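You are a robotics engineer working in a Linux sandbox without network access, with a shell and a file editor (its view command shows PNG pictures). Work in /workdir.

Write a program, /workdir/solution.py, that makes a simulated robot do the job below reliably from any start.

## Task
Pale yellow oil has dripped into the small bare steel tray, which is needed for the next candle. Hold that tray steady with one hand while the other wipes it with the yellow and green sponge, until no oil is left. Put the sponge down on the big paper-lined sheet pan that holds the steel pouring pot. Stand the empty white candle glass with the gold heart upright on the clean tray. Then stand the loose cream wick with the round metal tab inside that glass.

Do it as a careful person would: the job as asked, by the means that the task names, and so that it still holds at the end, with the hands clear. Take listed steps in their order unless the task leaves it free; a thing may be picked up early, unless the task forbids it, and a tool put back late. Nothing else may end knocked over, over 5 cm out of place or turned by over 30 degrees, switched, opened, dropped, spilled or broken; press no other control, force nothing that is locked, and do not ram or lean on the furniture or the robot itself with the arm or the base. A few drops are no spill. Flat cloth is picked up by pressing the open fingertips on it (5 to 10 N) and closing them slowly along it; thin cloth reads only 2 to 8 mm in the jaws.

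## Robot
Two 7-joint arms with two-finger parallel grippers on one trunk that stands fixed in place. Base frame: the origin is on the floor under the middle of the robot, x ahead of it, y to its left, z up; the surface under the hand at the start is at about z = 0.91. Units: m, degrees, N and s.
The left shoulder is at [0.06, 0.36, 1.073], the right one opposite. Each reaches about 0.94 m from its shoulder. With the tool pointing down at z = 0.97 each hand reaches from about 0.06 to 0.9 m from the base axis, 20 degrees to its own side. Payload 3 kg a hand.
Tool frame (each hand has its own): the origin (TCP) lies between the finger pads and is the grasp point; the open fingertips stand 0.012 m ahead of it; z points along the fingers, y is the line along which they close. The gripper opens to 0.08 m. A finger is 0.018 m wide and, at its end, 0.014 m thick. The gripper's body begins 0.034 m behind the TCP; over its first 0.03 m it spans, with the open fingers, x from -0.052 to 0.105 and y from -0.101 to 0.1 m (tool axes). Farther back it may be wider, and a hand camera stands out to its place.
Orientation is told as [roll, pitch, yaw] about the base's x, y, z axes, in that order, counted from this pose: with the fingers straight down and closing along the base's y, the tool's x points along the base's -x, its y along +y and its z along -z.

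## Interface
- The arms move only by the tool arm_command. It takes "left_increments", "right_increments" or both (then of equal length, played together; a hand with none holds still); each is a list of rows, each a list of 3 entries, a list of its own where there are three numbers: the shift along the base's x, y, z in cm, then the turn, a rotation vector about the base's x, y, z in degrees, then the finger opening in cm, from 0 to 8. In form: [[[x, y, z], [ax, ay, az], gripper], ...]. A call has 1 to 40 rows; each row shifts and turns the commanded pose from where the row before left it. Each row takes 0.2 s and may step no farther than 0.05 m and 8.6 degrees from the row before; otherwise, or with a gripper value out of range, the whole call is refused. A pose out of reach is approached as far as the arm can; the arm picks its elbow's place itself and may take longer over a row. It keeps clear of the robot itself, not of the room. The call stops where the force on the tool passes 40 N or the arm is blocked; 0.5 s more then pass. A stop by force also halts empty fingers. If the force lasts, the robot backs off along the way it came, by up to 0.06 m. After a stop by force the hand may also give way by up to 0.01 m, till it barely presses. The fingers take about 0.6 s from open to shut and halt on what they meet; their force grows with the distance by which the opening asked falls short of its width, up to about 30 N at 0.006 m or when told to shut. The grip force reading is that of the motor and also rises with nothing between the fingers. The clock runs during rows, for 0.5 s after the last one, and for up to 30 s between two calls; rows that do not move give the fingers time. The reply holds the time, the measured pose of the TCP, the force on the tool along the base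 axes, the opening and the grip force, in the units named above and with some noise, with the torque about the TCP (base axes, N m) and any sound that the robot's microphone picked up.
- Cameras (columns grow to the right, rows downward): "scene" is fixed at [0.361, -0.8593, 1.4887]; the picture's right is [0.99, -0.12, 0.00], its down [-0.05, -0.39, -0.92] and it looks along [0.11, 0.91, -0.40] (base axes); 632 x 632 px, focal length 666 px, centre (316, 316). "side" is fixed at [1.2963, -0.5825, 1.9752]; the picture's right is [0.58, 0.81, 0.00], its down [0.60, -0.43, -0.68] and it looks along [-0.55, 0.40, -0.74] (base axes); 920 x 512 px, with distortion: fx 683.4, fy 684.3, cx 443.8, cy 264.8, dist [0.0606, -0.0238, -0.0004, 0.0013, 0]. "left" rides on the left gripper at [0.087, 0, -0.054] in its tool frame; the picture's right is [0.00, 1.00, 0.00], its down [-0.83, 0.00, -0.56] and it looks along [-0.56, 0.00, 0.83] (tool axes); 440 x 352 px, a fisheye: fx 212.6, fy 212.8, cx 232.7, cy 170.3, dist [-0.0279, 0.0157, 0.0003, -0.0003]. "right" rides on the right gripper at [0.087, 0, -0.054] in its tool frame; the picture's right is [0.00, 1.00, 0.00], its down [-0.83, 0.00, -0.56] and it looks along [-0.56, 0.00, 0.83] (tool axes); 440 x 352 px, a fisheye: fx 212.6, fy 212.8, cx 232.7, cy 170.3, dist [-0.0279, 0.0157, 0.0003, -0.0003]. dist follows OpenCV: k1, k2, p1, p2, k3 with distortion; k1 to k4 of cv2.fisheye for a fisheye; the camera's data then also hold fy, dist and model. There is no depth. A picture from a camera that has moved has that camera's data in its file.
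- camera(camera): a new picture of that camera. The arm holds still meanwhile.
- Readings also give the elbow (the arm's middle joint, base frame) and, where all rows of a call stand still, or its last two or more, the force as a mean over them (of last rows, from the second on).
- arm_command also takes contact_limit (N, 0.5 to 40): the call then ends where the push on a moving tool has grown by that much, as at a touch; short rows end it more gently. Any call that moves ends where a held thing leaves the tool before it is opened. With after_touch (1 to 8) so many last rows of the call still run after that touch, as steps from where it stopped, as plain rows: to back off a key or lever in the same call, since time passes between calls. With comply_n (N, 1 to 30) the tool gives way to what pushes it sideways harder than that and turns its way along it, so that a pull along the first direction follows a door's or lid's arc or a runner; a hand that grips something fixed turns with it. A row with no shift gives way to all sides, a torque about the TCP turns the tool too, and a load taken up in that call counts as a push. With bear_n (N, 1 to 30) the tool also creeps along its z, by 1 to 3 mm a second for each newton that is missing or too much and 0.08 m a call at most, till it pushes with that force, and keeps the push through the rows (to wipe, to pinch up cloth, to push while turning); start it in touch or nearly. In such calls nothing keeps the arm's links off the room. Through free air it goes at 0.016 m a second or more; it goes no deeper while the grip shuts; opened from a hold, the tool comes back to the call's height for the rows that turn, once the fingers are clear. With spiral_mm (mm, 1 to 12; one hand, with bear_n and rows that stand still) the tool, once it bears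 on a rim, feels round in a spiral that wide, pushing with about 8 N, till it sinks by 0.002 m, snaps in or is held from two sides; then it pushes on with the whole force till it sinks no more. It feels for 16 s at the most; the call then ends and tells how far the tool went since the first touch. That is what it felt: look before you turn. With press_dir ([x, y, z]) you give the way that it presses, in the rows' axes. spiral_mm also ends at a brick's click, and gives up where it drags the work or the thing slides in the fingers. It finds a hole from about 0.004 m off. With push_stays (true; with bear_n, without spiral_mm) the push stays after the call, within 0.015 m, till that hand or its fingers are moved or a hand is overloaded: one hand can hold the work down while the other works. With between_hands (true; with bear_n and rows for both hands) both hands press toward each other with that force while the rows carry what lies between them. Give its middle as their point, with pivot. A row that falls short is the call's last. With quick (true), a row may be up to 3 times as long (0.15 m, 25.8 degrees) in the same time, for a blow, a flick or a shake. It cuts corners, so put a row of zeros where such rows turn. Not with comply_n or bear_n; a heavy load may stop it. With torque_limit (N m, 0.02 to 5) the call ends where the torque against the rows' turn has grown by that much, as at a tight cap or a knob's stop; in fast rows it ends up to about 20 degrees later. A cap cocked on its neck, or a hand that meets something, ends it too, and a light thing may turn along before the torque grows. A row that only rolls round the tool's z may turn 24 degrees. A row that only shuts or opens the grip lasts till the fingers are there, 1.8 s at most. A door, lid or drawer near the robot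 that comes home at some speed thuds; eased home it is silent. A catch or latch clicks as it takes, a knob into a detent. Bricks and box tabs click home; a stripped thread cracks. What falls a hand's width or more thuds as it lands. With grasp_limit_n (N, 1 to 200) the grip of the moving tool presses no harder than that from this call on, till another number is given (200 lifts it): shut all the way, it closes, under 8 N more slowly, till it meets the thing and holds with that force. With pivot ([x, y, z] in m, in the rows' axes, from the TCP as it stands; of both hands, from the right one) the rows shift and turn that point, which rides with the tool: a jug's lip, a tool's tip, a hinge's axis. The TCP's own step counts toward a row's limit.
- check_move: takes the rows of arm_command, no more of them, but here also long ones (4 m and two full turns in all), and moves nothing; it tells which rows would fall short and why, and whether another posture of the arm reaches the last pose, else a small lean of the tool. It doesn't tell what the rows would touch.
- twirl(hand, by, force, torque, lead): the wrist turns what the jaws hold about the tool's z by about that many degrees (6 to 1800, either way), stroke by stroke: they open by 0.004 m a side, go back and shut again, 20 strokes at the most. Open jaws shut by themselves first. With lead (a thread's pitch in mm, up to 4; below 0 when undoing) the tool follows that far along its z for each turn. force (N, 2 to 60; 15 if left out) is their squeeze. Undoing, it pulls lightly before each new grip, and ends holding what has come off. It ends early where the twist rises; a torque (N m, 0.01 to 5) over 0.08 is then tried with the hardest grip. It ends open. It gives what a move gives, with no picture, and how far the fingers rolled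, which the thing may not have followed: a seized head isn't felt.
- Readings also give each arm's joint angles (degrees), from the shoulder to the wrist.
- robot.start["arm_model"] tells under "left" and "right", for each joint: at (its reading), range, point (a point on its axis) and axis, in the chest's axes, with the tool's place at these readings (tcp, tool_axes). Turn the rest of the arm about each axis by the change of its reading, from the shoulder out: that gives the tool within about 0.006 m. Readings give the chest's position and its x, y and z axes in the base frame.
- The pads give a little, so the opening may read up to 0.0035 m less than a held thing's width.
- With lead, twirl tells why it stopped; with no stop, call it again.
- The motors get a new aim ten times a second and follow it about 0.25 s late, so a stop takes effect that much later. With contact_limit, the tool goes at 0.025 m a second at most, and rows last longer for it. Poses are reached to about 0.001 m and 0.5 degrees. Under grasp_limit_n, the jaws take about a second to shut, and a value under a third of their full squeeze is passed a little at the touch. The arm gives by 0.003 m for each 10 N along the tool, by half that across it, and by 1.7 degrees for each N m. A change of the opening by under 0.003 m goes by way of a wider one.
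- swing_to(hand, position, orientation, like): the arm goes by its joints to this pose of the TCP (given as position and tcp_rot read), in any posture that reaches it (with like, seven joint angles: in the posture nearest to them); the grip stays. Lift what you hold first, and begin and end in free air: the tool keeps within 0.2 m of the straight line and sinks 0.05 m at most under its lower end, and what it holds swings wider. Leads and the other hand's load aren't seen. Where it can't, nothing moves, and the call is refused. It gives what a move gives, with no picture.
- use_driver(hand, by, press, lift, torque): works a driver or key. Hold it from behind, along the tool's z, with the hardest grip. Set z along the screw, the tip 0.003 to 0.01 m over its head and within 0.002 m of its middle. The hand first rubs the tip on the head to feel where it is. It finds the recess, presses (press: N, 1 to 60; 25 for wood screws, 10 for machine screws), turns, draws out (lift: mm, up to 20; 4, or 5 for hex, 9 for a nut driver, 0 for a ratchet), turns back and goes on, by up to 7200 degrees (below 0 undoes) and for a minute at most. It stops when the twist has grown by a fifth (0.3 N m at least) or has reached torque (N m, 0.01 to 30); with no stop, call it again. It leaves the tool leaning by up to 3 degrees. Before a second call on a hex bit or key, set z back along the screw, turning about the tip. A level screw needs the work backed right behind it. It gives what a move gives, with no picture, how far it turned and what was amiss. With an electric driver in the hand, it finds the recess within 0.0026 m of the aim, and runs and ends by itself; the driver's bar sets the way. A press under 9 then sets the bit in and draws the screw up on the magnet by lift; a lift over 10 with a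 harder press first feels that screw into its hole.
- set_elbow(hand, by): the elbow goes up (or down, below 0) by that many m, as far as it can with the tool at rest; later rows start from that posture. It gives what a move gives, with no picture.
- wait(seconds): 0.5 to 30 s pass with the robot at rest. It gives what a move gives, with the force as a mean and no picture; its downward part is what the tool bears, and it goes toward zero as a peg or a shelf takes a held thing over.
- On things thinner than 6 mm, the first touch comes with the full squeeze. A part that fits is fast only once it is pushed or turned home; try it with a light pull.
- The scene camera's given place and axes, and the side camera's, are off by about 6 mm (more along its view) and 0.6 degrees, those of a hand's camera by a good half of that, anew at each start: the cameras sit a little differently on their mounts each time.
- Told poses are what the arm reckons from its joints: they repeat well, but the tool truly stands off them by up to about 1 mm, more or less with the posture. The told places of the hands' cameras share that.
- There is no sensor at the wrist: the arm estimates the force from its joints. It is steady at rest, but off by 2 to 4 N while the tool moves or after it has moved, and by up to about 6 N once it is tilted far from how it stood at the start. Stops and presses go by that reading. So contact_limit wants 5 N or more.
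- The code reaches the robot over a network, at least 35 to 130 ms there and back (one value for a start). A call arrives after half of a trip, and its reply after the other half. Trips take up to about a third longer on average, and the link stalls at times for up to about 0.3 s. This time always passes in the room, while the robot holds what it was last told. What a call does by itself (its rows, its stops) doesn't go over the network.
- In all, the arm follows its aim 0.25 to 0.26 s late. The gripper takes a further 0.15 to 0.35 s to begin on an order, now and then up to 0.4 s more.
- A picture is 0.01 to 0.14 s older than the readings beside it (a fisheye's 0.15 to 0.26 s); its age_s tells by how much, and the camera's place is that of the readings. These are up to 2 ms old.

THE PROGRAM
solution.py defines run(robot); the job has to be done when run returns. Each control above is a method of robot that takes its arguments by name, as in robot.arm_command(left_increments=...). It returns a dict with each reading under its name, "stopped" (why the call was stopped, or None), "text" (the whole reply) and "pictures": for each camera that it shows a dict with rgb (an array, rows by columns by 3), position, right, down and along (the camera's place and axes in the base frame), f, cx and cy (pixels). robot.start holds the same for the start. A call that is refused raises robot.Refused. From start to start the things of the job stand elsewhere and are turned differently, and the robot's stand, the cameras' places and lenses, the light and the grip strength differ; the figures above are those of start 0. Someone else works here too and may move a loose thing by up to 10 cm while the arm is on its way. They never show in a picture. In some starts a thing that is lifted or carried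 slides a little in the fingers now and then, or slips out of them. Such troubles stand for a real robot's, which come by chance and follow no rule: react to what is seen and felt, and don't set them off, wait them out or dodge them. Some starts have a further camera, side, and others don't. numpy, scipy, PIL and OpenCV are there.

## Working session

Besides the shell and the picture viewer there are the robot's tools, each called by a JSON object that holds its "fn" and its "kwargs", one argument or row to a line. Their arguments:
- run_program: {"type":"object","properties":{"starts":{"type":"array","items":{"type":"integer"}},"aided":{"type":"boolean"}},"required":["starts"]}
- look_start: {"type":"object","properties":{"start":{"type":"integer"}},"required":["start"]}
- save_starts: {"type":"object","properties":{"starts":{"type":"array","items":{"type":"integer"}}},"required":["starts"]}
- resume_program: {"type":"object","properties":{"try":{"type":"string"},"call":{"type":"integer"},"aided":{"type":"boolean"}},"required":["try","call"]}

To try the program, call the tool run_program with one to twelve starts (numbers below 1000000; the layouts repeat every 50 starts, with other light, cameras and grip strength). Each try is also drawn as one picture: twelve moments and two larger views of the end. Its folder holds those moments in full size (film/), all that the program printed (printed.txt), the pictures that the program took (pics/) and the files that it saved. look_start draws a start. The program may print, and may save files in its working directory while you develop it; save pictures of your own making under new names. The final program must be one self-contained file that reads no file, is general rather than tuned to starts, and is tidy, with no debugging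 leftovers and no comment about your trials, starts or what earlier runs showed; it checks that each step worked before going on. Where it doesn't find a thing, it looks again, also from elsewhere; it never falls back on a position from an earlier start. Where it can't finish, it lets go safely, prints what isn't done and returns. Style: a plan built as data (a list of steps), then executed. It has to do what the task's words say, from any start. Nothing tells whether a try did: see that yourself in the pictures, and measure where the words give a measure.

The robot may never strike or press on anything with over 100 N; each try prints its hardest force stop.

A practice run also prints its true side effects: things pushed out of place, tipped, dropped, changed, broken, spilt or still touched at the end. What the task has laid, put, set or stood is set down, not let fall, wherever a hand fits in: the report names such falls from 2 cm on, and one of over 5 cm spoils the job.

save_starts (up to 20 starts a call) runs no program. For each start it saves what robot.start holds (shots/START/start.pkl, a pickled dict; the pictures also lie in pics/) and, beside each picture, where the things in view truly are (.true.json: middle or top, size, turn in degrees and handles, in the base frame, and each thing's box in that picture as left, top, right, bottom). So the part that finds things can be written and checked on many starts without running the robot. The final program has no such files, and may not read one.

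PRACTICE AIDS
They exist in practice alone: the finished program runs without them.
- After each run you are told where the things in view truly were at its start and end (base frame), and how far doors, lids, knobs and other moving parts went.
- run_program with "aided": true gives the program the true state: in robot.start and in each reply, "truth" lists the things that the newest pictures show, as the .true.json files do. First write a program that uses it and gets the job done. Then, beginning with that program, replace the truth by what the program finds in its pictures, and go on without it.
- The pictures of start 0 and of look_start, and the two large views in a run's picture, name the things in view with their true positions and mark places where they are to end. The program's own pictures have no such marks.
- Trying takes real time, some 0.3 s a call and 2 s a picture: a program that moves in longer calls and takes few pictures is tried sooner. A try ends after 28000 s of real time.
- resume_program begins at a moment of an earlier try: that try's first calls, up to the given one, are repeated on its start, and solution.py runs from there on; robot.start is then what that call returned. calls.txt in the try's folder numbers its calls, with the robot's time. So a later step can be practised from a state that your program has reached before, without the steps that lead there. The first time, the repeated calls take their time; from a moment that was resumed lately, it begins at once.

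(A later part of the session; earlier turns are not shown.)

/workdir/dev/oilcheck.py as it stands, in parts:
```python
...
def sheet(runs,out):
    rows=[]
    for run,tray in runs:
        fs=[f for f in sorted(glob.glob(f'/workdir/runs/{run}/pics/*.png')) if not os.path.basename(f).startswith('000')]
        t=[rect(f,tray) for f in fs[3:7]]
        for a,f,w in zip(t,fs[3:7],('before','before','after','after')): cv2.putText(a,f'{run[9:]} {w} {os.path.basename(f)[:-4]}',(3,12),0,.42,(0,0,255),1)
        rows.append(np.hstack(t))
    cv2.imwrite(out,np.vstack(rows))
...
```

```bash
cd /workdir; wc -l src/*.py; cat src/e_steps.py
```

```text
  272 src/a_geometry.py
  358 src/b_view.py
  130 src/c_choices.py
  197 src/d_arms.py
  538 src/e_steps.py
 1495 total


# ---------------------------------------------------------------- what is known, and looking again

class Job:
    """The arms, and where each thing was last seen."""

    def __init__(self, robot):
        self.arms = Arms(robot)
        self.pan = self.tray = self.oil = self.sponge = self.glass = self.wick = None
        self.pan_views = []
        self.wipe = None            # the Wipe that was chosen
        self.sponge_home = None     # where the sponge was first taken from
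        self.glass_slide = 0.0      # how far the held glass has slid down in the fingers
        self.wick_pinch = None      # how far from its tab the wick was picked up
        self.held_wick = None       # the wick's frame as seen from the hand that has it

    def sponge_hand(self):
        return next((hand for hand in HANDS if self.arms.load[hand] == 'sponge'), None)

    def find_wick(self, views, area):
        rims = [rim_balls(self.pan, PAN_HALF - 0.011, TABLE_Z + 0.017, 0.02),
                rim_balls(self.tray, TRAY_HALF - 0.004, TABLE_Z + 0.008, 0.008)]
        return find_lying_wick(views, area, np.vstack(rims))


def lookouts(hand, near):
    """Poses to look from: over the place where the thing was last seen, then over the whole work area."""
    spots = [(0.44, 0.2 * SIDE[hand]), (0.66, 0.15 * SIDE[hand]), (0.66, -0.1 * SIDE[hand]), (0.44, -0.1 * SIDE[hand])]
    spots = spots if near is None else [near[:2]] + sorted(spots, key=lambda spot: length(near[:2] - spot))
    return [within_reach(hand, Pose([max(x - 0.02, 0.36), y, z], -turn * SIDE[hand], 5))
            for z, turn in ((1.15, 10), (1.09, 50)) for x, y in spots]


def search(job, hand, what, find, near=None):
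    """Looks from one place after another until find sees the thing."""
    for pose in lookouts(hand, near):
        job.arms.travel(hand, pose)
        found = find([job.arms.look(hand)], WORK_AREA)
        if found is not None:
            return found
    raise Trouble(f"the {what} can't be seen")


def close_in(job, hand, what, find, thing, grip, hover):
    """Hovers over the grip and looks again, until the thing lies where the hand expects it. Returns where."""
    if thing is None or what in job.arms.loose_at:
        thing = search(job, hand, what, find, job.arms.loose_at.get(what, job.pan))
        job.arms.loose_at.pop(what, None)
    for _ in range(5):
        expected = grip(thing)
        job.arms.travel(hand, within_reach(hand, expected.shifted(hover * UP)), height=1.04)
        thing = find([job.arms.look(hand)], around(expected.position, 0.2))
        if thing is None:
            thing = search(job, hand, what, find, expected.position)
        elif (length(grip(thing).position - expected.position) < 0.02
              and abs(wrap(grip(thing).angles[0] - expected.angles[0], 180)) < 15):
            return thing
    raise Trouble(f"the {what} doesn't stay in one place")


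# ---------------------------------------------------------------- the steps

def survey(job):
    arms = job.arms
    views = [arms.view(hand, arms.robot.start['pictures'][hand]) for hand in HANDS]
    job.pan, job.tray = find_pan(views), find_tray(views)
    if job.pan is None:
        job.pan = search(job, 'right', 'sheet pan', find_pan)
    if job.tray is None:
        job.tray = search(job, 'left', 'tray', find_tray)
    over_tray = Pose([max(job.tray[0] - 0.04, 0.36), job.tray[1] + 0.06, 1.16], -15)
    over_pan = Pose([job.pan[0] - 0.07, min(job.pan[1] - 0.04, job.tray[1] - 0.24), 1.13], 10)
    arms.travel('left', over_tray, within_reach('right', over_pan))
    close = [arms.look(hand) for hand in HANDS]
    job.pan_views = close[1:]
    job.glass = find_glass(close[1:], around(job.pan, 0.26))
    job.wick = job.find_wick(close[1:], around(job.pan, 0.26))
    job.sponge = find_sponge(close + views)
    tray = find_tray(close[:1], around(job.tray, 0.25))
    job.tray = job.tray if tray is None else tray
    job.oil = find_oil(close[:1] + views, job.tray)[0]
    if not len(job.oil):
        job.tray, job.oil = search(job, 'left', 'oil', find_oily_tray, job.tray)


def find_oily_tray(views, area):
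    tray = find_tray(views, area)
    oil = () if tray is None else find_oil(views, tray)[0]
    return (tray, oil) if len(oil) else None


def pick_up_sponge(job, hand, next_yaw=None):
    arms = job.arms
    if job.sponge_hand() == OTHER[hand]:
        lay_sponge(job, OTHER[hand], sponge_grip(OTHER[hand], job.sponge_home))
    if job.sponge_hand() == hand:
        return
    arms.opening[hand] = 0.08
    job.sponge = close_in(job, hand, 'sponge', find_sponge, job.sponge,
                          lambda sponge: sponge_grip(hand, sponge, next_yaw), 0.1)
    job.sponge_home = job.sponge if job.sponge_home is None else job.sponge_home
    yaw = arms.pose(hand).angles[0]
    grip = Pose(at_height(job.sponge, SPONGE_GRIP_Z), yaw + wrap(job.sponge[2] - yaw, 180), SPONGE_PITCH)
    arms.go(hand, grip.shifted(0.026 * UP), rest=0)
    if arms.feel(hand, grip, 7) and arms.pose(hand).position[2] > SPONGE_GRIP_Z + 0.006:
        raise Trouble('the fingers met something on their way round the sponge')
    arms.seize(hand, 'sponge', SPONGE_SQUEEZED)
    arms.go(hand, within_reach(hand, grip.shifted(0.05 * UP)), step=0.025, rest=0)


def lay_sponge(job, hand, rest):
    arms = job.arms
    arms.travel(hand, within_reach(hand, rest.shifted(0.025 * UP)), height=1.04)
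    arms.feel(hand, rest.at_height(SPONGE_GRIP_Z - 0.002), 5)
    job.sponge = np.r_[arms.pose(hand).position[:2], rest.angles[0]]
    arms.release(hand, 0.049, 0.057, 0.074)
    arms.go(hand, arms.pose(hand).backed(0.03), within_reach(hand, rest.shifted(0.1 * UP)), step=0.018)


def take_sponge(job):
    job.wipe = choose_wipe(job.tray, job.oil, job.sponge_hand())
    pick_up_sponge(job, job.wipe.hand, job.wipe.yaw)


def waiting_pose(job):
    """Where the sponge waits beside the tray, far enough off not to be mirrored in it."""
    hand = job.wipe.hand
    return Pose([np.clip(job.tray[0], 0.42, 0.48), job.tray[1] + 0.29 * SIDE[hand], 1.04], job.wipe.yaw, SPONGE_PITCH)


def inspect_tray(job):
    """The holding hand looks into the tray from two heights, and from other sides if glare hides the floor.

    Returns the oil, the share of the floor that could be judged, and whether the tray lay where it was expected.
    """
    arms, hand, hold = job.arms, OTHER[job.wipe.hand], job.wipe.hold
    inward = 0.05 * unit(at_height(job.tray, HOLD_Z) - hold.position)
    poses = [hold.shifted(0.17 * UP + inward), hold.shifted(0.09 * UP)]
    views, known = [], job.tray
    for pose in sorted(poses, key=lambda pose: length(pose.position - arms.pose(hand).position)):
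        arms.travel(hand, pose, waiting_pose(job), height=1.01)
        views.append(arms.look(hand))
    tray = find_tray(views, around(known, 0.26))
    last = find_tray(views[-1:], around(known, 0.26))
    if tray is None or last is None or length(last[:2] - tray[:2]) > 0.012:
        tray = search(job, hand, 'tray', find_tray, known) if last is None else last
        views = [arms.look(hand)]
    job.tray = np.r_[tray[:2], known[2] + wrap(tray[2] - known[2], 180)]
    oil, judged = find_oil(views, job.tray)
    over = at_height(job.tray, 1.09)
    yaws = easy_yaw(hand, over) + np.array([-125, -45, 45, 125])
    for yaw in sorted(yaws, key=lambda yaw: -abs(wrap(yaw - hold.angles[0]))):
        if judged < 0.85 and not len(oil):
            arms.travel(hand, Pose(over, yaw), waiting_pose(job), height=1.04)
            views.append(arms.look(hand))
            oil, judged = find_oil(views, job.tray)
    return oil, judged, length(job.tray[:2] - known[:2]) < 0.02 and abs(job.tray[2] - known[2]) < 10


def hold_tray(job):
    arms, hand = job.arms, OTHER[job.wipe.hand]
    arms.opening[hand] = HOLD_OPENING
    for _ in range(3):
        oil, _, in_place = inspect_tray(job)
        job.oil = oil if len(oil) else job.oil
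        job.wipe = choose_wipe(job.tray, job.oil, job.wipe.hand)
        if job.wipe.hand == hand:
            raise Trouble('as the tray lies now, the hands have to change parts')
        if in_place:
            break
    hold = job.wipe.hold
    arms.travel(hand, hold.shifted(0.018 * UP), waiting_pose(job), height=0.98)
    if job.wipe.crowded:
        arms.lower_elbow(hand, 0.07)
    if not arms.feel(hand, hold.shifted(-0.007 * UP), 5) or arms.pose(hand).position[2] > HOLD_Z + 0.006:
        raise Trouble("the fingers didn't come down on the tray's floor")
    arms.go(hand, rest=6, bear_n=12, push_stays=True, press_dir=[0, 0, -1])


def wipe_tray(job):
    """A firm press leaves less behind, so it is raised as far as the fingertips stay clear of the tray's floor."""
    arms, wipe, press = job.arms, job.wipe, WIPE_PRESS[0]
    poses = [Pose(point, wipe.yaw, SPONGE_PITCH)
             for point in placed(job.tray, raised(wipe_strokes(wipe), SPONGE_GRIP_Z))]
    outward = 0.04 * unit(at_height(poses[0].position - wipe.hold.position, 0))
    job.sponge = np.r_[poses[0].position[:2], wipe.yaw]
    arms.go(wipe.hand, poses[0].shifted(outward + 0.05 * UP), poses[0].shifted(0.02 * UP), step=0.03, rest=0)
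    arms.feel(wipe.hand, poses[0].shifted(-0.003 * UP), 5)
    arms.go(wipe.hand, rest=12, bear_n=press, press_dir=[0, 0, -1])
    for part in [poses[1:5]] + 2 * [poses[5:10], poses[10:14], poses[14:]]:
        z = max(arms.pose(wipe.hand).position[2], WIPE_Z)
        arms.go(wipe.hand, *(pose.at_height(z) for pose in part), step=0.014, rest=0, bear_n=press,
                press_dir=[0, 0, -1], slack=0.06)       # a stroke ends early at the other arm
        press = float(np.clip(press + 400 * (arms.pose(wipe.hand).position[2] - WIPE_Z), *WIPE_PRESS))
    arms.go(wipe.hand, poses[-1].shifted(0.03 * UP), poses[-1].shifted(outward + 0.06 * UP), step=0.03, rest=0)


def check_tray_clean(job):
    oil, judged, _ = inspect_tray(job)
    if len(oil):
        job.oil = oil
        raise Trouble('oil is still to be seen in the tray')
    if judged < 0.7:
        raise Trouble("glare hides too much of the tray's floor")


def put_sponge_on_pan(job):
    arms = job.arms
    posts = [] if job.glass is None else [glass_post(job.glass)]
    for hand in (job.sponge_hand() or 'right', 'right'):
        rest = sponge_rest(hand, job.pan_views, job.pan, job.wick, posts)
        if rest is not None:
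            break
    else:
        arms.travel('right', lookouts('right', job.pan - [0.08, 0.08, 0])[0], height=1.04)
        job.pan_views = [arms.look('right')]
        raise Trouble('no bare paper is to be seen for the sponge')
    pick_up_sponge(job, hand, rest.angles[0])
    job.sponge = np.r_[rest.position[:2], rest.angles[0]]
    arms.travel(hand, within_reach(hand, rest.shifted(0.12 * UP)), height=1.04)
    view = arms.look(hand)
    under = placed(job.sponge, filled(SPONGE_HALF - 0.004, FLOOR_Z, 0.003))[None]
    if (view.read(view.paper, under) < -0.5).mean() > 0.02:
        job.pan_views = job.pan_views + [view, view]
        raise Trouble('something lies where the sponge was to go')
    lay_sponge(job, hand, rest)


def check_sponge_on_pan(job):
    hand = min(HANDS, key=lambda hand: length(job.arms.pose(hand).position[:2] - job.sponge[:2]))
    sponge = find_sponge([job.arms.look(hand)], around(job.sponge, 0.2))
    job.sponge = search(job, 'right', 'sponge', find_sponge, job.sponge) if sponge is None else sponge
    if not lies_within(placed(job.sponge, outline(SPONGE_HALF, 0)), job.pan, PAPER_HALF + 0.012):
        raise Trouble("the sponge doesn't lie on the pan's paper")


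def lies_within(points, flat, half):
    offsets = np.atleast_2d(points)[:, :2] - flat[:2]
    return all((np.abs(offsets @ heading(flat[2] + 90 * k)[:2]) <= half[k]).all() for k in (0, 1))


def lift_glass(job):
    """The right hand pinches the glass's wall and lifts it. Returns how far it slid down in the fingers."""
    arms = job.arms
    arms.opening['right'] = 0.034
    job.glass = close_in(job, 'right', 'glass', find_glass, job.glass, glass_grip, 0.098)
    grip = glass_grip(job.glass)
    arms.go('right', grip.shifted(0.044 * UP), rest=0)
    if arms.feel('right', grip) and arms.pose('right').position[2] > GLASS_GRIP_Z + 0.008:
        raise Trouble("the fingers met something on their way round the glass's wall")
    arms.seize('right', 'glass')
    seated = glass_hang(arms.look('right'), job.glass, arms.pose('right').position[2])
    arms.go('right', grip.shifted(0.045 * UP), step=0.015)
    return glass_hang(arms.look('right'), job.glass, arms.pose('right').position[2]) - seated


def set_glass_down(job, place):
    arms = job.arms
    if not arms.feel('right', place.shifted(-0.008 * UP)):
        raise Trouble("the glass didn't meet anything to stand on")
    arms.release('right', 0.009, 0.034)
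    arms.go('right', place.shifted(0.05 * UP), place.shifted(0.118 * UP), step=0.02)


def take_glass(job):
    """A glass that has slid far is set down and gripped anew."""
    if job.arms.load['right'] == 'glass':
        return
    for grips_left in (2, 1, 0):
        job.glass_slide = np.clip(lift_glass(job), 0, 0.025)
        if job.glass_slide < 0.009 or not grips_left:
            return
        print('the glass has slid in the fingers and is gripped anew')
        set_glass_down(job, glass_grip(job.glass))


def watch_tray(job):
    """The left hand looks at the tray from beside it. Tells whether the tray lay where it was expected."""
    arms, known = job.arms, job.tray
    for aside, yaw in ((0, -80), (-0.08, -62), (0.14, -104)):
        pose = Pose([max(known[0] - 0.02 + aside, 0.3), known[1] + 0.32, 1.16], yaw, -12)
        arms.go('left', *arms.route('left', pose))
        tray = find_tray([arms.look('left')], around(known, 0.28))
        if tray is not None:
            if length(tray[:2] - known[:2]) < 0.015 and abs(wrap(tray[2] - known[2], 180)) < 8:
                return True
            job.tray = tray
            return False
    raise Trouble("the tray can't be seen")


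def stand_glass_on_tray(job):
    """The glass is drawn back from its neighbours, clears the pan's rim with room to slide, and goes on low."""
    arms = job.arms
    start, low = arms.pose('right'), GLASS_GRIP_Z + job.glass_slide + 0.04
    if start.position[0] > job.pan[0] - 0.1:
        drawn = start.shifted([-0.09, 0, 0]).at_height(low + 0.02)
        place = glass_grip(job.tray).at_height(low + 0.02)
        past_rim = Pose((drawn.position + place.position) / 2, *(drawn.angles + place.angles) / 2)
        arms.go('right', start.at_height(low + 0.02), drawn, past_rim, place.at_height(low), step=0.02, rest=0)
    for _ in range(3):
        place = glass_grip(job.tray)
        arms.go('right', place.at_height(low), step=0.02)
        if watch_tray(job):
            break
    job.glass = job.tray[:2]
    set_glass_down(job, place)


def check_glass_on_tray(job):
    glass = find_glass([job.arms.look('right')], around(job.glass, 0.15))
    job.glass = search(job, 'right', 'glass', find_glass, job.glass) if glass is None else glass
    watch_tray(job)
    if not lies_within(job.glass, job.tray, TRAY_FLOOR_HALF - GLASS_RADIUS + 0.008):
        raise Trouble("the glass doesn't stand on the tray's floor")


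def look_into_glass(job):
    """The left hand looks from two sides, above a standing wick's tip. Returns the wick's frame, or None."""
    arms = job.arms
    for _ in range(2):
        over = Pose(at_height(job.glass, 1.125), bearing(at_height(job.glass, 0) - SHOULDER['left']))
        views = []
        for aside in (-0.045, 0.045):
            arms.travel('left', over.shifted(over.axes @ [-0.015, aside, 0]), height=1.11)
            views.append(arms.look('left'))
        glass = find_glass(views, around(job.glass, 0.15))
        if glass is None:
            raise Trouble("the glass can't be seen on the tray")
        job.glass, moved = glass, length(glass - job.glass)
        if moved < 0.025:
            break
    return find_wick_in_glass(views, job.glass)


def pinch_tip(job, wick):
    """The left hand takes the wick by its tip, and tries a little to either side if it closes on nothing."""
    arms = job.arms
    for miss in (0, 0.011, -0.011):
        grip = tip_grip(wick).shifted(miss * wick.axes[:, 1])
        arms.go('left', grip.backed(0.04), grip, step=0.016)
        if arms.closes_on('left', 'wick'):
            job.held_wick = relative(wick, tip_grip(wick))
            return
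    arms.go('left', grip.backed(0.05), step=0.016)
    raise Trouble("the left hand didn't get hold of the wick's tip")


def take_wick_out_of_glass(job):
    """A wick that has got loose may lean in the glass. The left hand then lifts it out."""
    arms = job.arms
    wick = look_into_glass(job) if 'wick' in arms.loose_at else None
    if wick is not None:
        arms.opening['left'] = 0.04
        arms.travel('left', tip_grip(wick).backed(0.06), height=1.12)
        pinch_tip(job, wick)
        del arms.loose_at['wick']
        arms.go('left', arms.pose('left').shifted(0.125 * UP), step=0.018, rest=0)


def reach_round_wick(job, along, opening):
    """Lowers the right hand's fingers round the lying wick at this place. Tells whether they had room."""
    arms = job.arms
    arms.opening['right'] = opening
    job.wick = close_in(job, 'right', 'wick', job.find_wick, job.wick, lambda wick: wick_grip(wick, along), 0.11)
    grip = wick_grip(job.wick, along)
    if gap_to_posts(arm_balls('right', grip, opening), [glass_post(job.glass)]) < 0:
        return False
    arms.go('right', grip.shifted(0.036 * UP), step=0.03, rest=0)
    arms.feel('right', grip.shifted(-0.008 * UP), 5)
    return arms.pose('right').position[2] < WICK_GRIP_Z + 0.005


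def take_wick(job):
    arms = job.arms
    if 'wick' in arms.load.values():
        return
    job.wick_pinch = next((along for along, opening in WICK_PINCHES if reach_round_wick(job, along, opening)), None)
    if job.wick_pinch is None:
        raise Trouble('there is no room for the fingers round the wick')
    grip = wick_grip(job.wick, job.wick_pinch)
    clearance = 0.22 * (wick_point(job.wick, job.wick_pinch)[2] - FLOOR_Z)      # the tips mustn't rub on the paper
    arms.go('right', grip.at_height(arms.pose('right').position[2] + clearance), step=0.004, rest=0)
    arms.seize('right', 'wick')
    job.held_wick = relative(job.wick, grip)
    arms.go('right', within_reach('right', grip.shifted(0.05 * UP)), step=0.017, rest=0)


def hand_wick_over(job):
    """The left hand looks at the offered wick from two sides, then takes it by the tip."""
    arms = job.arms
    if arms.load['left'] == 'wick':
        return
    offer = offering_pose(job.held_wick)
    ready = tip_grip(carried(job.held_wick, offer)).backed(0.05)
    aside = 0.05 * ready.axes[:, 1]
    arms.opening['left'] = 0.04
    arms.travel('right', offer, ready.backed(0.05).shifted(0.03 * UP), height=1.04, step=0.03)
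    views = []
    for pose in (ready.shifted(aside), ready.shifted(-aside)):
        arms.go('left', pose, step=0.035)
        views.append(arms.look('left'))
    wick = carried(job.held_wick, arms.pose('right'))
    pinch_tip(job, refit_wick(views, wick, job.wick_pinch, [5, 2, 10])
              or refit_wick(views, wick, job.wick_pinch, [18, 3, 15]) or wick)
    arms.release('right', 0.03)
    arms.go('right', arms.pose('right').backed(0.05), step=0.017, rest=0)
    arms.opening['right'] = 0.08


def sees_held_wick(job, view, turn):
    """Tells whether the view shows the wick in the left hand, turned by about so much at most, and notes how."""
    hand = job.arms.pose('left')
    wick = refit_wick([view], carried(job.held_wick, hand), WICK_TIP_GRIP, turn)
    job.held_wick = job.held_wick if wick is None else relative(wick, hand)
    return wick is not None


def hang_wick(job, height, *turns):
    """Hangs the wick upright with its tab at this height over the glass's middle, as the left camera sees both.

    Tells whether the wick was seen in the fingers, turned by no more than about one of the turns.
    """
    arms = job.arms
    for _ in range(4):
        arms.go('left', standing_pose(job.held_wick, at_height(job.glass, height)), step=0.018)
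        view = arms.look('left')
        if not any(sees_held_wick(job, view, turn) for turn in turns):
            return False
        glass = find_glass([view], around(job.glass, 0.14))
        if glass is None:
            raise Trouble("the glass can't be seen under the wick")
        job.glass, moved = glass, length(glass - job.glass)
        if moved < 0.012 and lean_of(carried(job.held_wick, arms.pose('left'))) < 3:
            break
    return True


def lay_wick_aside(job):
    """The left hand lays the wick on the bare table in front of the pan."""
    arms = job.arms
    place = Pose([job.pan[0] - 0.3, job.glass[1] - 0.22, TABLE_Z + 0.065], -95, -50)
    arms.travel('left', place.shifted(0.095 * UP), height=1.16, step=0.025)
    arms.feel('left', place, 5)
    arms.release('left', 0.008, 0.04)
    arms.loose_at['wick'] = arms.pose('left').position
    arms.go('left', arms.pose('left').backed(0.04), place.shifted(0.15 * UP), step=0.018)


def hang_wick_over_glass(job):
    """The left camera can't judge a twist or a lean toward itself well, so the right one looks from the side."""
    arms, height = job.arms, FLOOR_Z + GLASS_HEIGHT + 0.025
    ready = standing_pose(job.held_wick, at_height(job.glass, height) - [0, 0.08, 0])
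    aside = Pose(at_height(job.glass, 1.1) - [0, 0.27, 0], 85, -50)
    arms.travel('left', ready, aside, height=ready.position[2], step=0.025)
    if not hang_wick(job, height, [3, 2, 3], [15, 12, 10]):
        lay_wick_aside(job)
        raise Trouble("the wick didn't hang from the fingers as it should, and was laid down to be taken anew")
    arms.go('right', aside.at(at_height(job.glass, 1.07) - [0, 0.12, 0]))
    sees_held_wick(job, arms.look('right'), [4, 0.3, 12])
    arms.go('right', aside, rest=0)


def stand_wick_in_glass(job):
    arms, floor = job.arms, FLOOR_Z + GLASS_FOOT + 0.001
    if not hang_wick(job, floor + 0.018, [0.5, 1, 1]):
        raise Trouble("the wick isn't seen where it should hang in the glass")
    tilted = Frame(job.held_wick.position, job.held_wick.axes @ turned(WICK_SET_BACK))
    pose = standing_pose(tilted, at_height(job.glass, floor))
    arms.go('left', pose.shifted(0.012 * UP))
    if not arms.feel_lightly('left', pose.shifted(-0.016 * UP)):
        raise Trouble("the wick's tab didn't meet the glass's floor")
    arms.release('left', *np.arange(0.0055, 0.058, 0.0037))      # the wick leans on a finger until it stands
    arms.loose_at['wick'] = arms.pose('left').position
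    arms.go('left', arms.pose('left').backed(0.05), step=0.015, rest=0)


def check_wick_in_glass(job):
    wick = look_into_glass(job)
    if wick is None or lean_of(wick) > 5:
        raise Trouble("the wick isn't seen standing in the glass")


def put_back(job):
    """What is still held is lowered where it was taken from until it touches, and let go."""
    arms = job.arms
    if arms.load['left'] == 'wick':
        lay_wick_aside(job)
    for hand in HANDS:
        if arms.load[hand] is not None:
            place = arms.taken_at[hand]
            arms.travel(hand, within_reach(hand, place.shifted(0.03 * UP)), height=1.04, step=0.02)
            arms.feel(hand, place.at_height(TABLE_Z + 0.012), 5)
            arms.release(hand, arms.width(hand) + 0.006, min(arms.width(hand) + 0.03, 0.08))
            arms.go(hand, within_reach(hand, arms.pose(hand).backed(0.06)), step=0.018)


def clear_hands(job):
    job.arms.travel('left', PARK['left'], height=1.13)


# ---------------------------------------------------------------- the plan

Stage = namedtuple('Stage', 'aim steps tries')

PLAN = [
    Stage('find the things', [survey], 2),
    Stage('wipe the oil out of the tray', [take_sponge, hold_tray, wipe_tray, check_tray_clean], 4),
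    Stage('put the sponge down on the sheet pan', [put_sponge_on_pan, check_sponge_on_pan], 4),
    Stage('stand the glass on the tray', [take_glass, stand_glass_on_tray, check_glass_on_tray], 5),
    Stage('stand the wick in the glass', [take_wick_out_of_glass, take_wick, hand_wick_over, hang_wick_over_glass,
                                          stand_wick_in_glass, check_wick_in_glass], 6),
]
ENDING = Stage('let go and take the hands away', [put_back, clear_hands], 3)


def carry_out(job, stage):
    """Runs the stage's steps in order, from the first again after any trouble. Tells whether they all worked."""
    for _ in range(stage.tries):
        try:
            for step in stage.steps:
                step(job)
            return True
        except (Trouble, job.arms.robot.Refused) as trouble:
            print(f'{stage.aim}: {trouble}')
            job.arms.rise()
    return False


def run(robot):
    job = Job(robot)
    undone = list(PLAN)
    while undone and carry_out(job, undone[0]):
        undone.pop(0)
    if not carry_out(job, ENDING):
        undone.append(ENDING)
    print('Not done: ' + '; '.join(stage.aim for stage in undone) if undone else 'Done.')
```

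```bash
cd /workdir/dev; python3 - <<'E'
from oilcheck import *
T={46:(.401,.176,-71),47:(.464,.066,-19),48:(.464,.111,-44),49:(.484,.143,-130),704:(.415,.118,-122),711:(.52,.18,-90),718:(.42,.13,-90),724:(.517,.149,-173),729:(.42,.18,-90),733:(.47,.112,171)}
R=[(f'081_start{k}',v) for k,v in T.items()]
sheet(R[:5],'/tmp/oil81_a.png'); sheet(R[5:],'/tmp/oil81_b.png')
E
cd ..; cat src/d_arms.py; cat src/c_choices.py
```

```text
# ---------------------------------------------------------------- moving and looking

SAFE_Z = 1.08
PARK = {hand: Pose([0.38, 0.50 * SIDE[hand], 1.22], -45 * SIDE[hand]) for hand in HANDS}
SPONGE_BALLS = np.array([[x * 0.95 - 0.003, y, 0.01 + x * 0.31, 0.022]
                         for x in (-0.032, 0, 0.032) for y in (-0.015, 0.015)])


class Trouble(Exception):
    """A step didn't work. The message tells what was seen or felt."""


def rows_between(start, goal, step):
    yaw, pitch, roll = np.abs(goal.angles - start.angles)
    return max(length(goal.position - start.position) / step, math.hypot(yaw + roll, pitch) / 8.4)


def steps_along(start, path, step):
    """The poses, one for each row, that lead from the start through the path."""
    poses = [start]
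    for goal in path:
        last = poses[-1]
        shift, turn = goal.position - last.position, goal.angles - last.angles
        count = math.ceil(rows_between(last, goal, step) - 0.02)
        poses += [Pose(last.position + shift * k / count, *(last.angles + turn * k / count))
                  for k in range(1, count + 1)]
    return poses


class Arms:
    """Both arms, moved through poses in the base frame."""

    def __init__(self, robot):
        self.robot, self.readings = robot, robot.start
        self.white = {hand: white_of(robot.start['pictures'][hand]) for hand in HANDS}
        self.opening = {hand: 0.08 for hand in HANDS}
        self.load = {hand: None for hand in HANDS}
        self.taken_at = {}      # for each hand: the pose in which it took its load
        self.loose_at = {}      # for each thing that has come loose: where the hand was

    def pose(self, hand):
        roll, pitch, yaw = self.readings[hand + '_tcp_rot']
        joints = self.readings[hand + '_joint angles']
        wound = SIDE[hand] * (joints[6] - joints[0] - joints[2])
        return Pose(self.readings[hand + '_position'], wound + wrap(yaw - wound), pitch, roll)

    def width(self, hand):
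        return self.readings[hand + '_grip_width']

    def holds(self, hand, thing):
        """Whether the jaws read as they do with this thing between them."""
        width = self.width(hand)
        if thing == 'sponge':
            return self.readings[hand + '_finger_force'] > 2.5 and width < 0.06
        return (0.003 if thing == 'glass' else 0.0002) < width < 0.009

    def view(self, hand, picture):
        """The picture without the robot's own parts, unless the wick is held in front of them."""
        if 'wick' in self.load.values():
            return View(picture, self.white[hand])
        own = finger_balls(self.width(hand))
        own = np.vstack([own, SPONGE_BALLS]) if self.load[hand] == 'sponge' else own
        other = arm_balls(OTHER[hand], self.pose(OTHER[hand]), self.width(OTHER[hand]))
        return View(picture, self.white[hand], np.vstack([balls_on(self.pose(hand), own), other]))

    def look(self, hand):
        return self.view(hand, self.robot.camera(camera=hand)['pictures'][hand])

    def _check_load(self, hand):
        """The jaws may give for a moment and still hold, so a load counts as lost only at a second reading."""
        thing = self.load[hand]
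        if thing and not self.holds(hand, thing):
            self.readings = self.robot.wait(seconds=1.5)
            if not self.holds(hand, thing):
                self.load[hand], self.loose_at[thing] = None, self.pose(hand).position
                raise Trouble(f'the {thing} has left the {hand} hand')

    def _send(self, tracks, **options):
        """Plays one list of poses for each hand, all of one length. Returns why it stopped, or None."""
        rows = {hand + '_increments': [
            [(100 * (b.position - a.position)).tolist(),
             Rotation.from_matrix(b.axes @ a.axes.T).as_rotvec(degrees=True).tolist(), 100 * self.opening[hand]]
            for a, b in zip(track, track[1:])] for hand, track in tracks.items()}
        for first in range(0, max(len(part) for part in rows.values()), 40):
            self.readings = self.robot.arm_command(**{key: part[first:first + 40] for key, part in rows.items()},
                                                   **options)
            stopped = self.readings['stopped']
            for hand in tracks:
                self._check_load(hand)
            if stopped:
                return stopped
        return None

    def _play(self, tracks, rest, **options):
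        """Plays the tracks, then so many rows at rest. It goes on where a load has only shifted in the jaws."""
        count = max(len(track) for track in tracks.values()) + rest
        tracks = {hand: track + track[-1:] * (count - len(track)) for hand, track in tracks.items()}
        for _ in range(12):
            stopped = self._send(tracks, **options)
            if 'left the tool' not in (stopped or ''):
                break
            away = np.sum([[rows_between(self.pose(hand), pose, 0.04) for pose in track]
                           for hand, track in tracks.items()], 0)
            row = away.argmin()
            if away[row:].max() < 0.25:
                return None
            tracks = {hand: [self.pose(hand)] + track[row:] for hand, track in tracks.items()}
        return stopped

    def _follow(self, tracks, rest, slack=0.02, **options):
        stopped = self._play(tracks, rest, **options)
        if stopped:
            raise Trouble(f'a move was stopped: {stopped}')
        for hand, track in tracks.items():
            if length(self.pose(hand).position - track[-1].position) > slack:
                raise Trouble(f'the {hand} hand fell short of its goal')

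    def go(self, hand, *path, step=0.04, rest=1, **options):
        self._follow({hand: steps_along(self.pose(hand), path, step)}, rest, **options)

    def feel(self, hand, goal, force=6, step=0.004):
        """Goes slowly toward the goal, and tells whether it touched something on the way."""
        return bool(self._play({hand: steps_along(self.pose(hand), [goal], step)}, 0, contact_limit=force))

    def feel_lightly(self, hand, goal):
        """The same for a frail load. So small a force may be noise, so it has to come twice at one height."""
        last = math.inf
        for force in (2.5, 2.5, 3, 3, 3.5, 4, 5):
            if not self.feel(hand, goal, force, 0.001):
                break
            stop = self.pose(hand)
            if abs(stop.position[2] - last) < 0.0008:
                return True
            last = stop.position[2]
            self.go(hand, stop.shifted(0.007 * UP), stop.shifted(0.004 * UP), step=0.004, rest=0)
        return False

    def set_opening(self, hand, opening, rest=1, **options):
        """A stop halts the jaws on their way, so the order is then given again."""
        self.opening[hand] = opening
        for _ in range(3):
            if not self._send({hand: [self.pose(hand)] * (rest + 1)}, **options):
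                break

    def lower_elbow(self, hand, by):
        self.readings = self.robot.set_elbow(hand=hand, by=-by)

    def closes_on(self, hand, thing, opening=0.0):
        """Closes the jaws and tells whether they have the thing. If not, they open again."""
        before = self.opening[hand]
        self.set_opening(hand, opening, 2, grasp_limit_n=WICK_SQUEEZE if thing == 'wick' else 200)
        if not self.holds(hand, thing):
            self.set_opening(hand, before, 2)
            return False
        self.load[hand], self.taken_at[hand] = thing, self.pose(hand)
        return True

    def seize(self, hand, thing, opening=0.0):
        if not self.closes_on(hand, thing, opening):
            raise Trouble(f"the {hand} hand didn't close on the {thing}")

    def release(self, hand, *openings):
        self.load[hand] = None
        for opening in openings:
            self.set_opening(hand, opening)

    def route(self, hand, goal, height=SAFE_Z):
        """A path to the goal that does its long way and its turning above the things on the table."""
        start = self.pose(hand)
        if length(goal.position[:2] - start.position[:2]) < 0.03 and length(goal.angles - start.angles) < 20:
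            return [goal]
        lifted = [pose.at_height(height) for pose in (start, goal) if pose.position[2] < height - 0.005]
        return [within_reach(hand, pose) for pose in lifted] + [goal]

    def travel(self, hand, goal, other_goal=None, height=SAFE_Z, step=0.04):
        """Takes the hand to the goal. The other one goes to its own goal, or out of the way, and starts first."""
        other = OTHER[hand]
        own = steps_along(self.pose(hand), self.route(hand, goal, height), step)
        first = steps_along(self.pose(other), self.route(other, other_goal or PARK[other], height), 0.04)
        balls = [[arm_balls(h, pose, self.opening[h]) for pose in track] for h, track in ((hand, own), (other, first))]

        def gap(row, other_row):
            return gap_between(balls[0][np.clip(row, 0, len(own) - 1)], balls[1][min(other_row, len(first) - 1)])

        wanted = min(0.05, gap(0, 0), gap(len(own), len(first))) - 0.005
        delay = next((delay for delay in range(0, len(first), 2)
                      if all(gap(row - delay, row) > wanted for row in range(len(own) + delay))), len(first))
        self._follow({hand: own[:1] * delay + own, other: first}, 1)

    def rise(self):
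        """Lifts the empty hands straight up from whatever they are at."""
        low = [hand for hand in HANDS if self.load[hand] is None and self.pose(hand).position[2] < 1.02]
        if low:
            self._play({hand: steps_along(self.pose(hand), [within_reach(hand, self.pose(hand).at_height(1.04))], 0.02)
                        for hand in low}, 0)


# ---------------------------------------------------------------- choosing grips and places

SPONGE_GRIP_Z, SPONGE_PITCH, SPONGE_SQUEEZED = 0.937, -18, 0.04
WIPE_Z, WIPE_PRESS = 0.9335, (6, 10)            # the hand's height on a well squashed sponge; least and most N
HOLD_Z, HOLD_PITCH, HOLD_OPENING = 0.927, -18, 0.04
GLASS_GRIP_Z, GLASS_PITCH = 0.977, -22
WICK_GRIP_Z = 0.926
WICK_SQUEEZE = 7                                # N; a hard squeeze twists the wick or sinks it into a pad
WICK_PINCHES = [(0.028, 0.024), (0.06, 0.02), (0.016, 0.013)]       # to pick it up: how far from the tab, how open
WICK_TIP_GRIP = 0.135                           # how far from the tab it is held to be stood
WICK_SET_BACK = [0, 4, 0]                       # it topples easily toward its bow, so it is set down leaning away

Wipe = namedtuple('Wipe', 'hand yaw low high hold crowded')


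def choose_wipe(tray, oil, hand=None):
    """Which hand wipes, between which (u, v) the sponge's middle goes, and where the other hand presses.

    The hands face each other along the tray, with the holding one at the end that is free of oil.
    The given hand keeps the sponge if there is room for it.
    """
    end = 1 if oil[:, 0].mean() > 0 else -1
    room = TRAY_FLOOR_HALF - SPONGE_HALF - [0.003, 0.005]
    middle = (oil.min(0) + oil.max(0)) / 2
    low, high = (np.clip(middle + sign * np.array([0.01, 0.03]), -room, room) for sign in (-1, 1))
    low[0], high[0] = np.sort(end * np.maximum(end * np.array([low[0], high[0]]), 0.02))
    centre, options = at_height(tray, FLOOR_Z), []
    for wiper in HANDS:
        yaws = [wrist_yaw(wiper, centre, tray[2] + turn) for turn in (0, 180)]
        for yaw in (yaw for yaw in yaws if yaw is not None):
            corners = placed(tray, [[u, v, SPONGE_GRIP_Z] for u in (low[0], high[0]) for v in (low[1], high[1])])
            swept = np.vstack([arm_balls(wiper, Pose(corner, yaw, SPONGE_PITCH), 0.045) for corner in corners])
            for turn in (-30, -15, 0, 15, 30, 150, 165, 180, 195, 210):
                hold_yaw = wrist_yaw(OTHER[wiper], centre, tray[2] + turn)
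                tips = np.abs(placed([0, 0, turn], filled([0.009, HOLD_OPENING / 2 + 0.014], 0))[:, :2]).max(0)
                u, v = TRAY_FLOOR_HALF - 0.003 - tips
                for aside in (-v, 0, v) if hold_yaw is not None else ():
                    hold = Pose(placed(tray, [[-end * u, aside, HOLD_Z]])[0], hold_yaw, HOLD_PITCH)
                    holder = arm_balls(OTHER[wiper], hold, HOLD_OPENING)
                    gap, crowded = gap_between(swept, holder), gap_between(swept, holder[-len(FOREARM_SHARES):]) < 0.045
                    options.append((min(gap, 0.04) + 0.1 * gap - 0.1 * abs(aside)
                                    + (0.03 if wiper == hand else 0.008 if wiper == 'right' else 0),
                                    Wipe(wiper, yaw, low, high, hold, crowded)))
    return max(options, key=lambda option: option[0])[1]


def wipe_strokes(wipe):
    """The sponge's way as (u, v): from the oil's middle outward, then in lanes across and along the tray."""
    shares = [(0.5, 0.5), (0.2, 0.3), (0.8, 0.3), (0.8, 0.7), (0.2, 0.7),
              (0, 0), (1, 0), (1, 1), (0, 1), (0, 0), (0.5, 0), (0.5, 1), (1, 1), (1, 0),
              (0, 0.25), (1, 0.5), (0, 0.75), (0.5, 0.5)]
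    return wipe.low + np.array(shares) * (wipe.high - wipe.low)


def sponge_grip(hand, sponge, next_yaw=None):
    """The pose that takes the sponge across its width with the least turning of the wrist."""
    point = at_height(sponge, SPONGE_GRIP_Z)
    easy = bearing(point - SHOULDER[hand])
    wanted = easy if next_yaw is None else (2 * easy + next_yaw) / 3
    yaws = [wrist_yaw(hand, point, sponge[2] + turn) for turn in (0, 180)]
    return Pose(point, min((yaw for yaw in yaws if yaw is not None), key=lambda yaw: abs(yaw - wanted)), SPONGE_PITCH)


def sponge_rest(hand, views, pan, wick, posts):
    """The pose that lays the sponge on bare paper in the pan, clear of the wick and the posts, or None."""
    step = 0.003
    cells, room = free_paper(views, pan, step)
    if wick is not None:
        for point in [wick_point(wick, along) for along in np.linspace(0, WICK_LENGTH, 16)]:
            room = np.minimum(room, np.linalg.norm(cells - point[:2], axis=-1) - 0.028)
    footprint = np.vstack([filled(SPONGE_HALF, 0, step / 2), filled([0.009, 0.036], 0, step / 2)])
    far = np.linalg.norm(cells - SHOULDER[hand][:2], axis=-1)
    options = []
    for yaw in bearing(at_height(pan, 0) - SHOULDER[hand]) + np.arange(-60, 61, 6):
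        clearance = cv2.erode(np.float32(room), np.uint8(stamp(footprint, yaw, step) > 0))
        merit = np.where(clearance > 0.002, np.minimum(clearance, 0.009) - 0.08 * far, -1)
        row, column = np.unravel_index(merit.argmax(), merit.shape)
        level = Pose(at_height(cells[row, column], SPONGE_GRIP_Z + 0.003), yaw, SPONGE_PITCH)
        hinge = np.cross(UP, heading(bearing(SHOULDER[hand] - level.position)))
        for lean in (0, 5, 10) if merit[row, column] > -1 else ():
            pose = Pose.from_axes(level.position, turned(lean * hinge) @ level.axes, yaw)
            if spare_reach(hand, pose) > -0.003 and gap_to_posts(arm_balls(hand, pose, 0.074), posts) > 0.01:
                options.append((merit[row, column] - 0.0004 * lean, pose))
    return max(options, key=lambda option: option[0])[1] if options else None


def glass_grip(centre):
    """The right hand pinches the wall on its own side and leans back toward its shoulder."""
    yaw = bearing(at_height(centre, 0) - SHOULDER['right'])
    return Pose(at_height(centre, GLASS_GRIP_Z) + (GLASS_RADIUS - 0.002) * heading(yaw - 90), yaw, GLASS_PITCH)


def glass_post(centre):
    return (centre[0], centre[1], GLASS_RADIUS, FLOOR_Z + GLASS_HEIGHT)


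def wick_grip(wick, along):
    """The right hand pinches the lying wick near the tab, which leaves the tip free for the left.

    The fingers stand as upright as the reach allows, so that the wick lies well inside the pads.
    """
    point = at_height(wick_point(wick, along), WICK_GRIP_Z)
    easy = easy_yaw('right', point)
    yaw = easy + np.clip(wrap(bearing(wick_direction(wick, along)) - easy), -155, 155)
    poses = [Pose(point, yaw, pitch) for pitch in range(-3, -16, -2)]
    return next((pose for pose in poses if spare_reach('right', pose) > 0.004), poses[-1])


def offering_pose(held):
    """The pose in which the right hand points the held wick's tip up and toward the left hand."""
    poses = [Pose([0.48, -0.12, 1.06], yaw, -45) for yaw in range(30, 150, 3)]
    return min(poses, key=lambda pose: abs(bearing(wick_direction(carried(held, pose), WICK_TIP_GRIP)) - 90))


def tip_grip(wick):
    """The left hand takes the tip with its fingers along the wick, closing in the plane of its bow."""
    along, point = -wick_direction(wick, WICK_TIP_GRIP), wick_point(wick, WICK_TIP_GRIP)
    easy = easy_yaw('left', point)
    poses = [Pose.from_axes(point, np.c_[normal, np.cross(along, normal), along], easy)
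             for normal in (wick.axes[:, 1], -wick.axes[:, 1])]
    return min(poses, key=lambda pose: abs(pose.angles[0] - easy))


def standing_pose(held, tab):
    """The pose in which the left hand holds the wick upright with its tab at this point."""
    yaw = bearing(tab - SHOULDER['left'])
    axes = turned((yaw - Pose.from_axes(tab, held.axes.T, 0).angles[0]) * UP) @ held.axes.T
    return Pose.from_axes(tab - axes @ held.position, axes, yaw)
```

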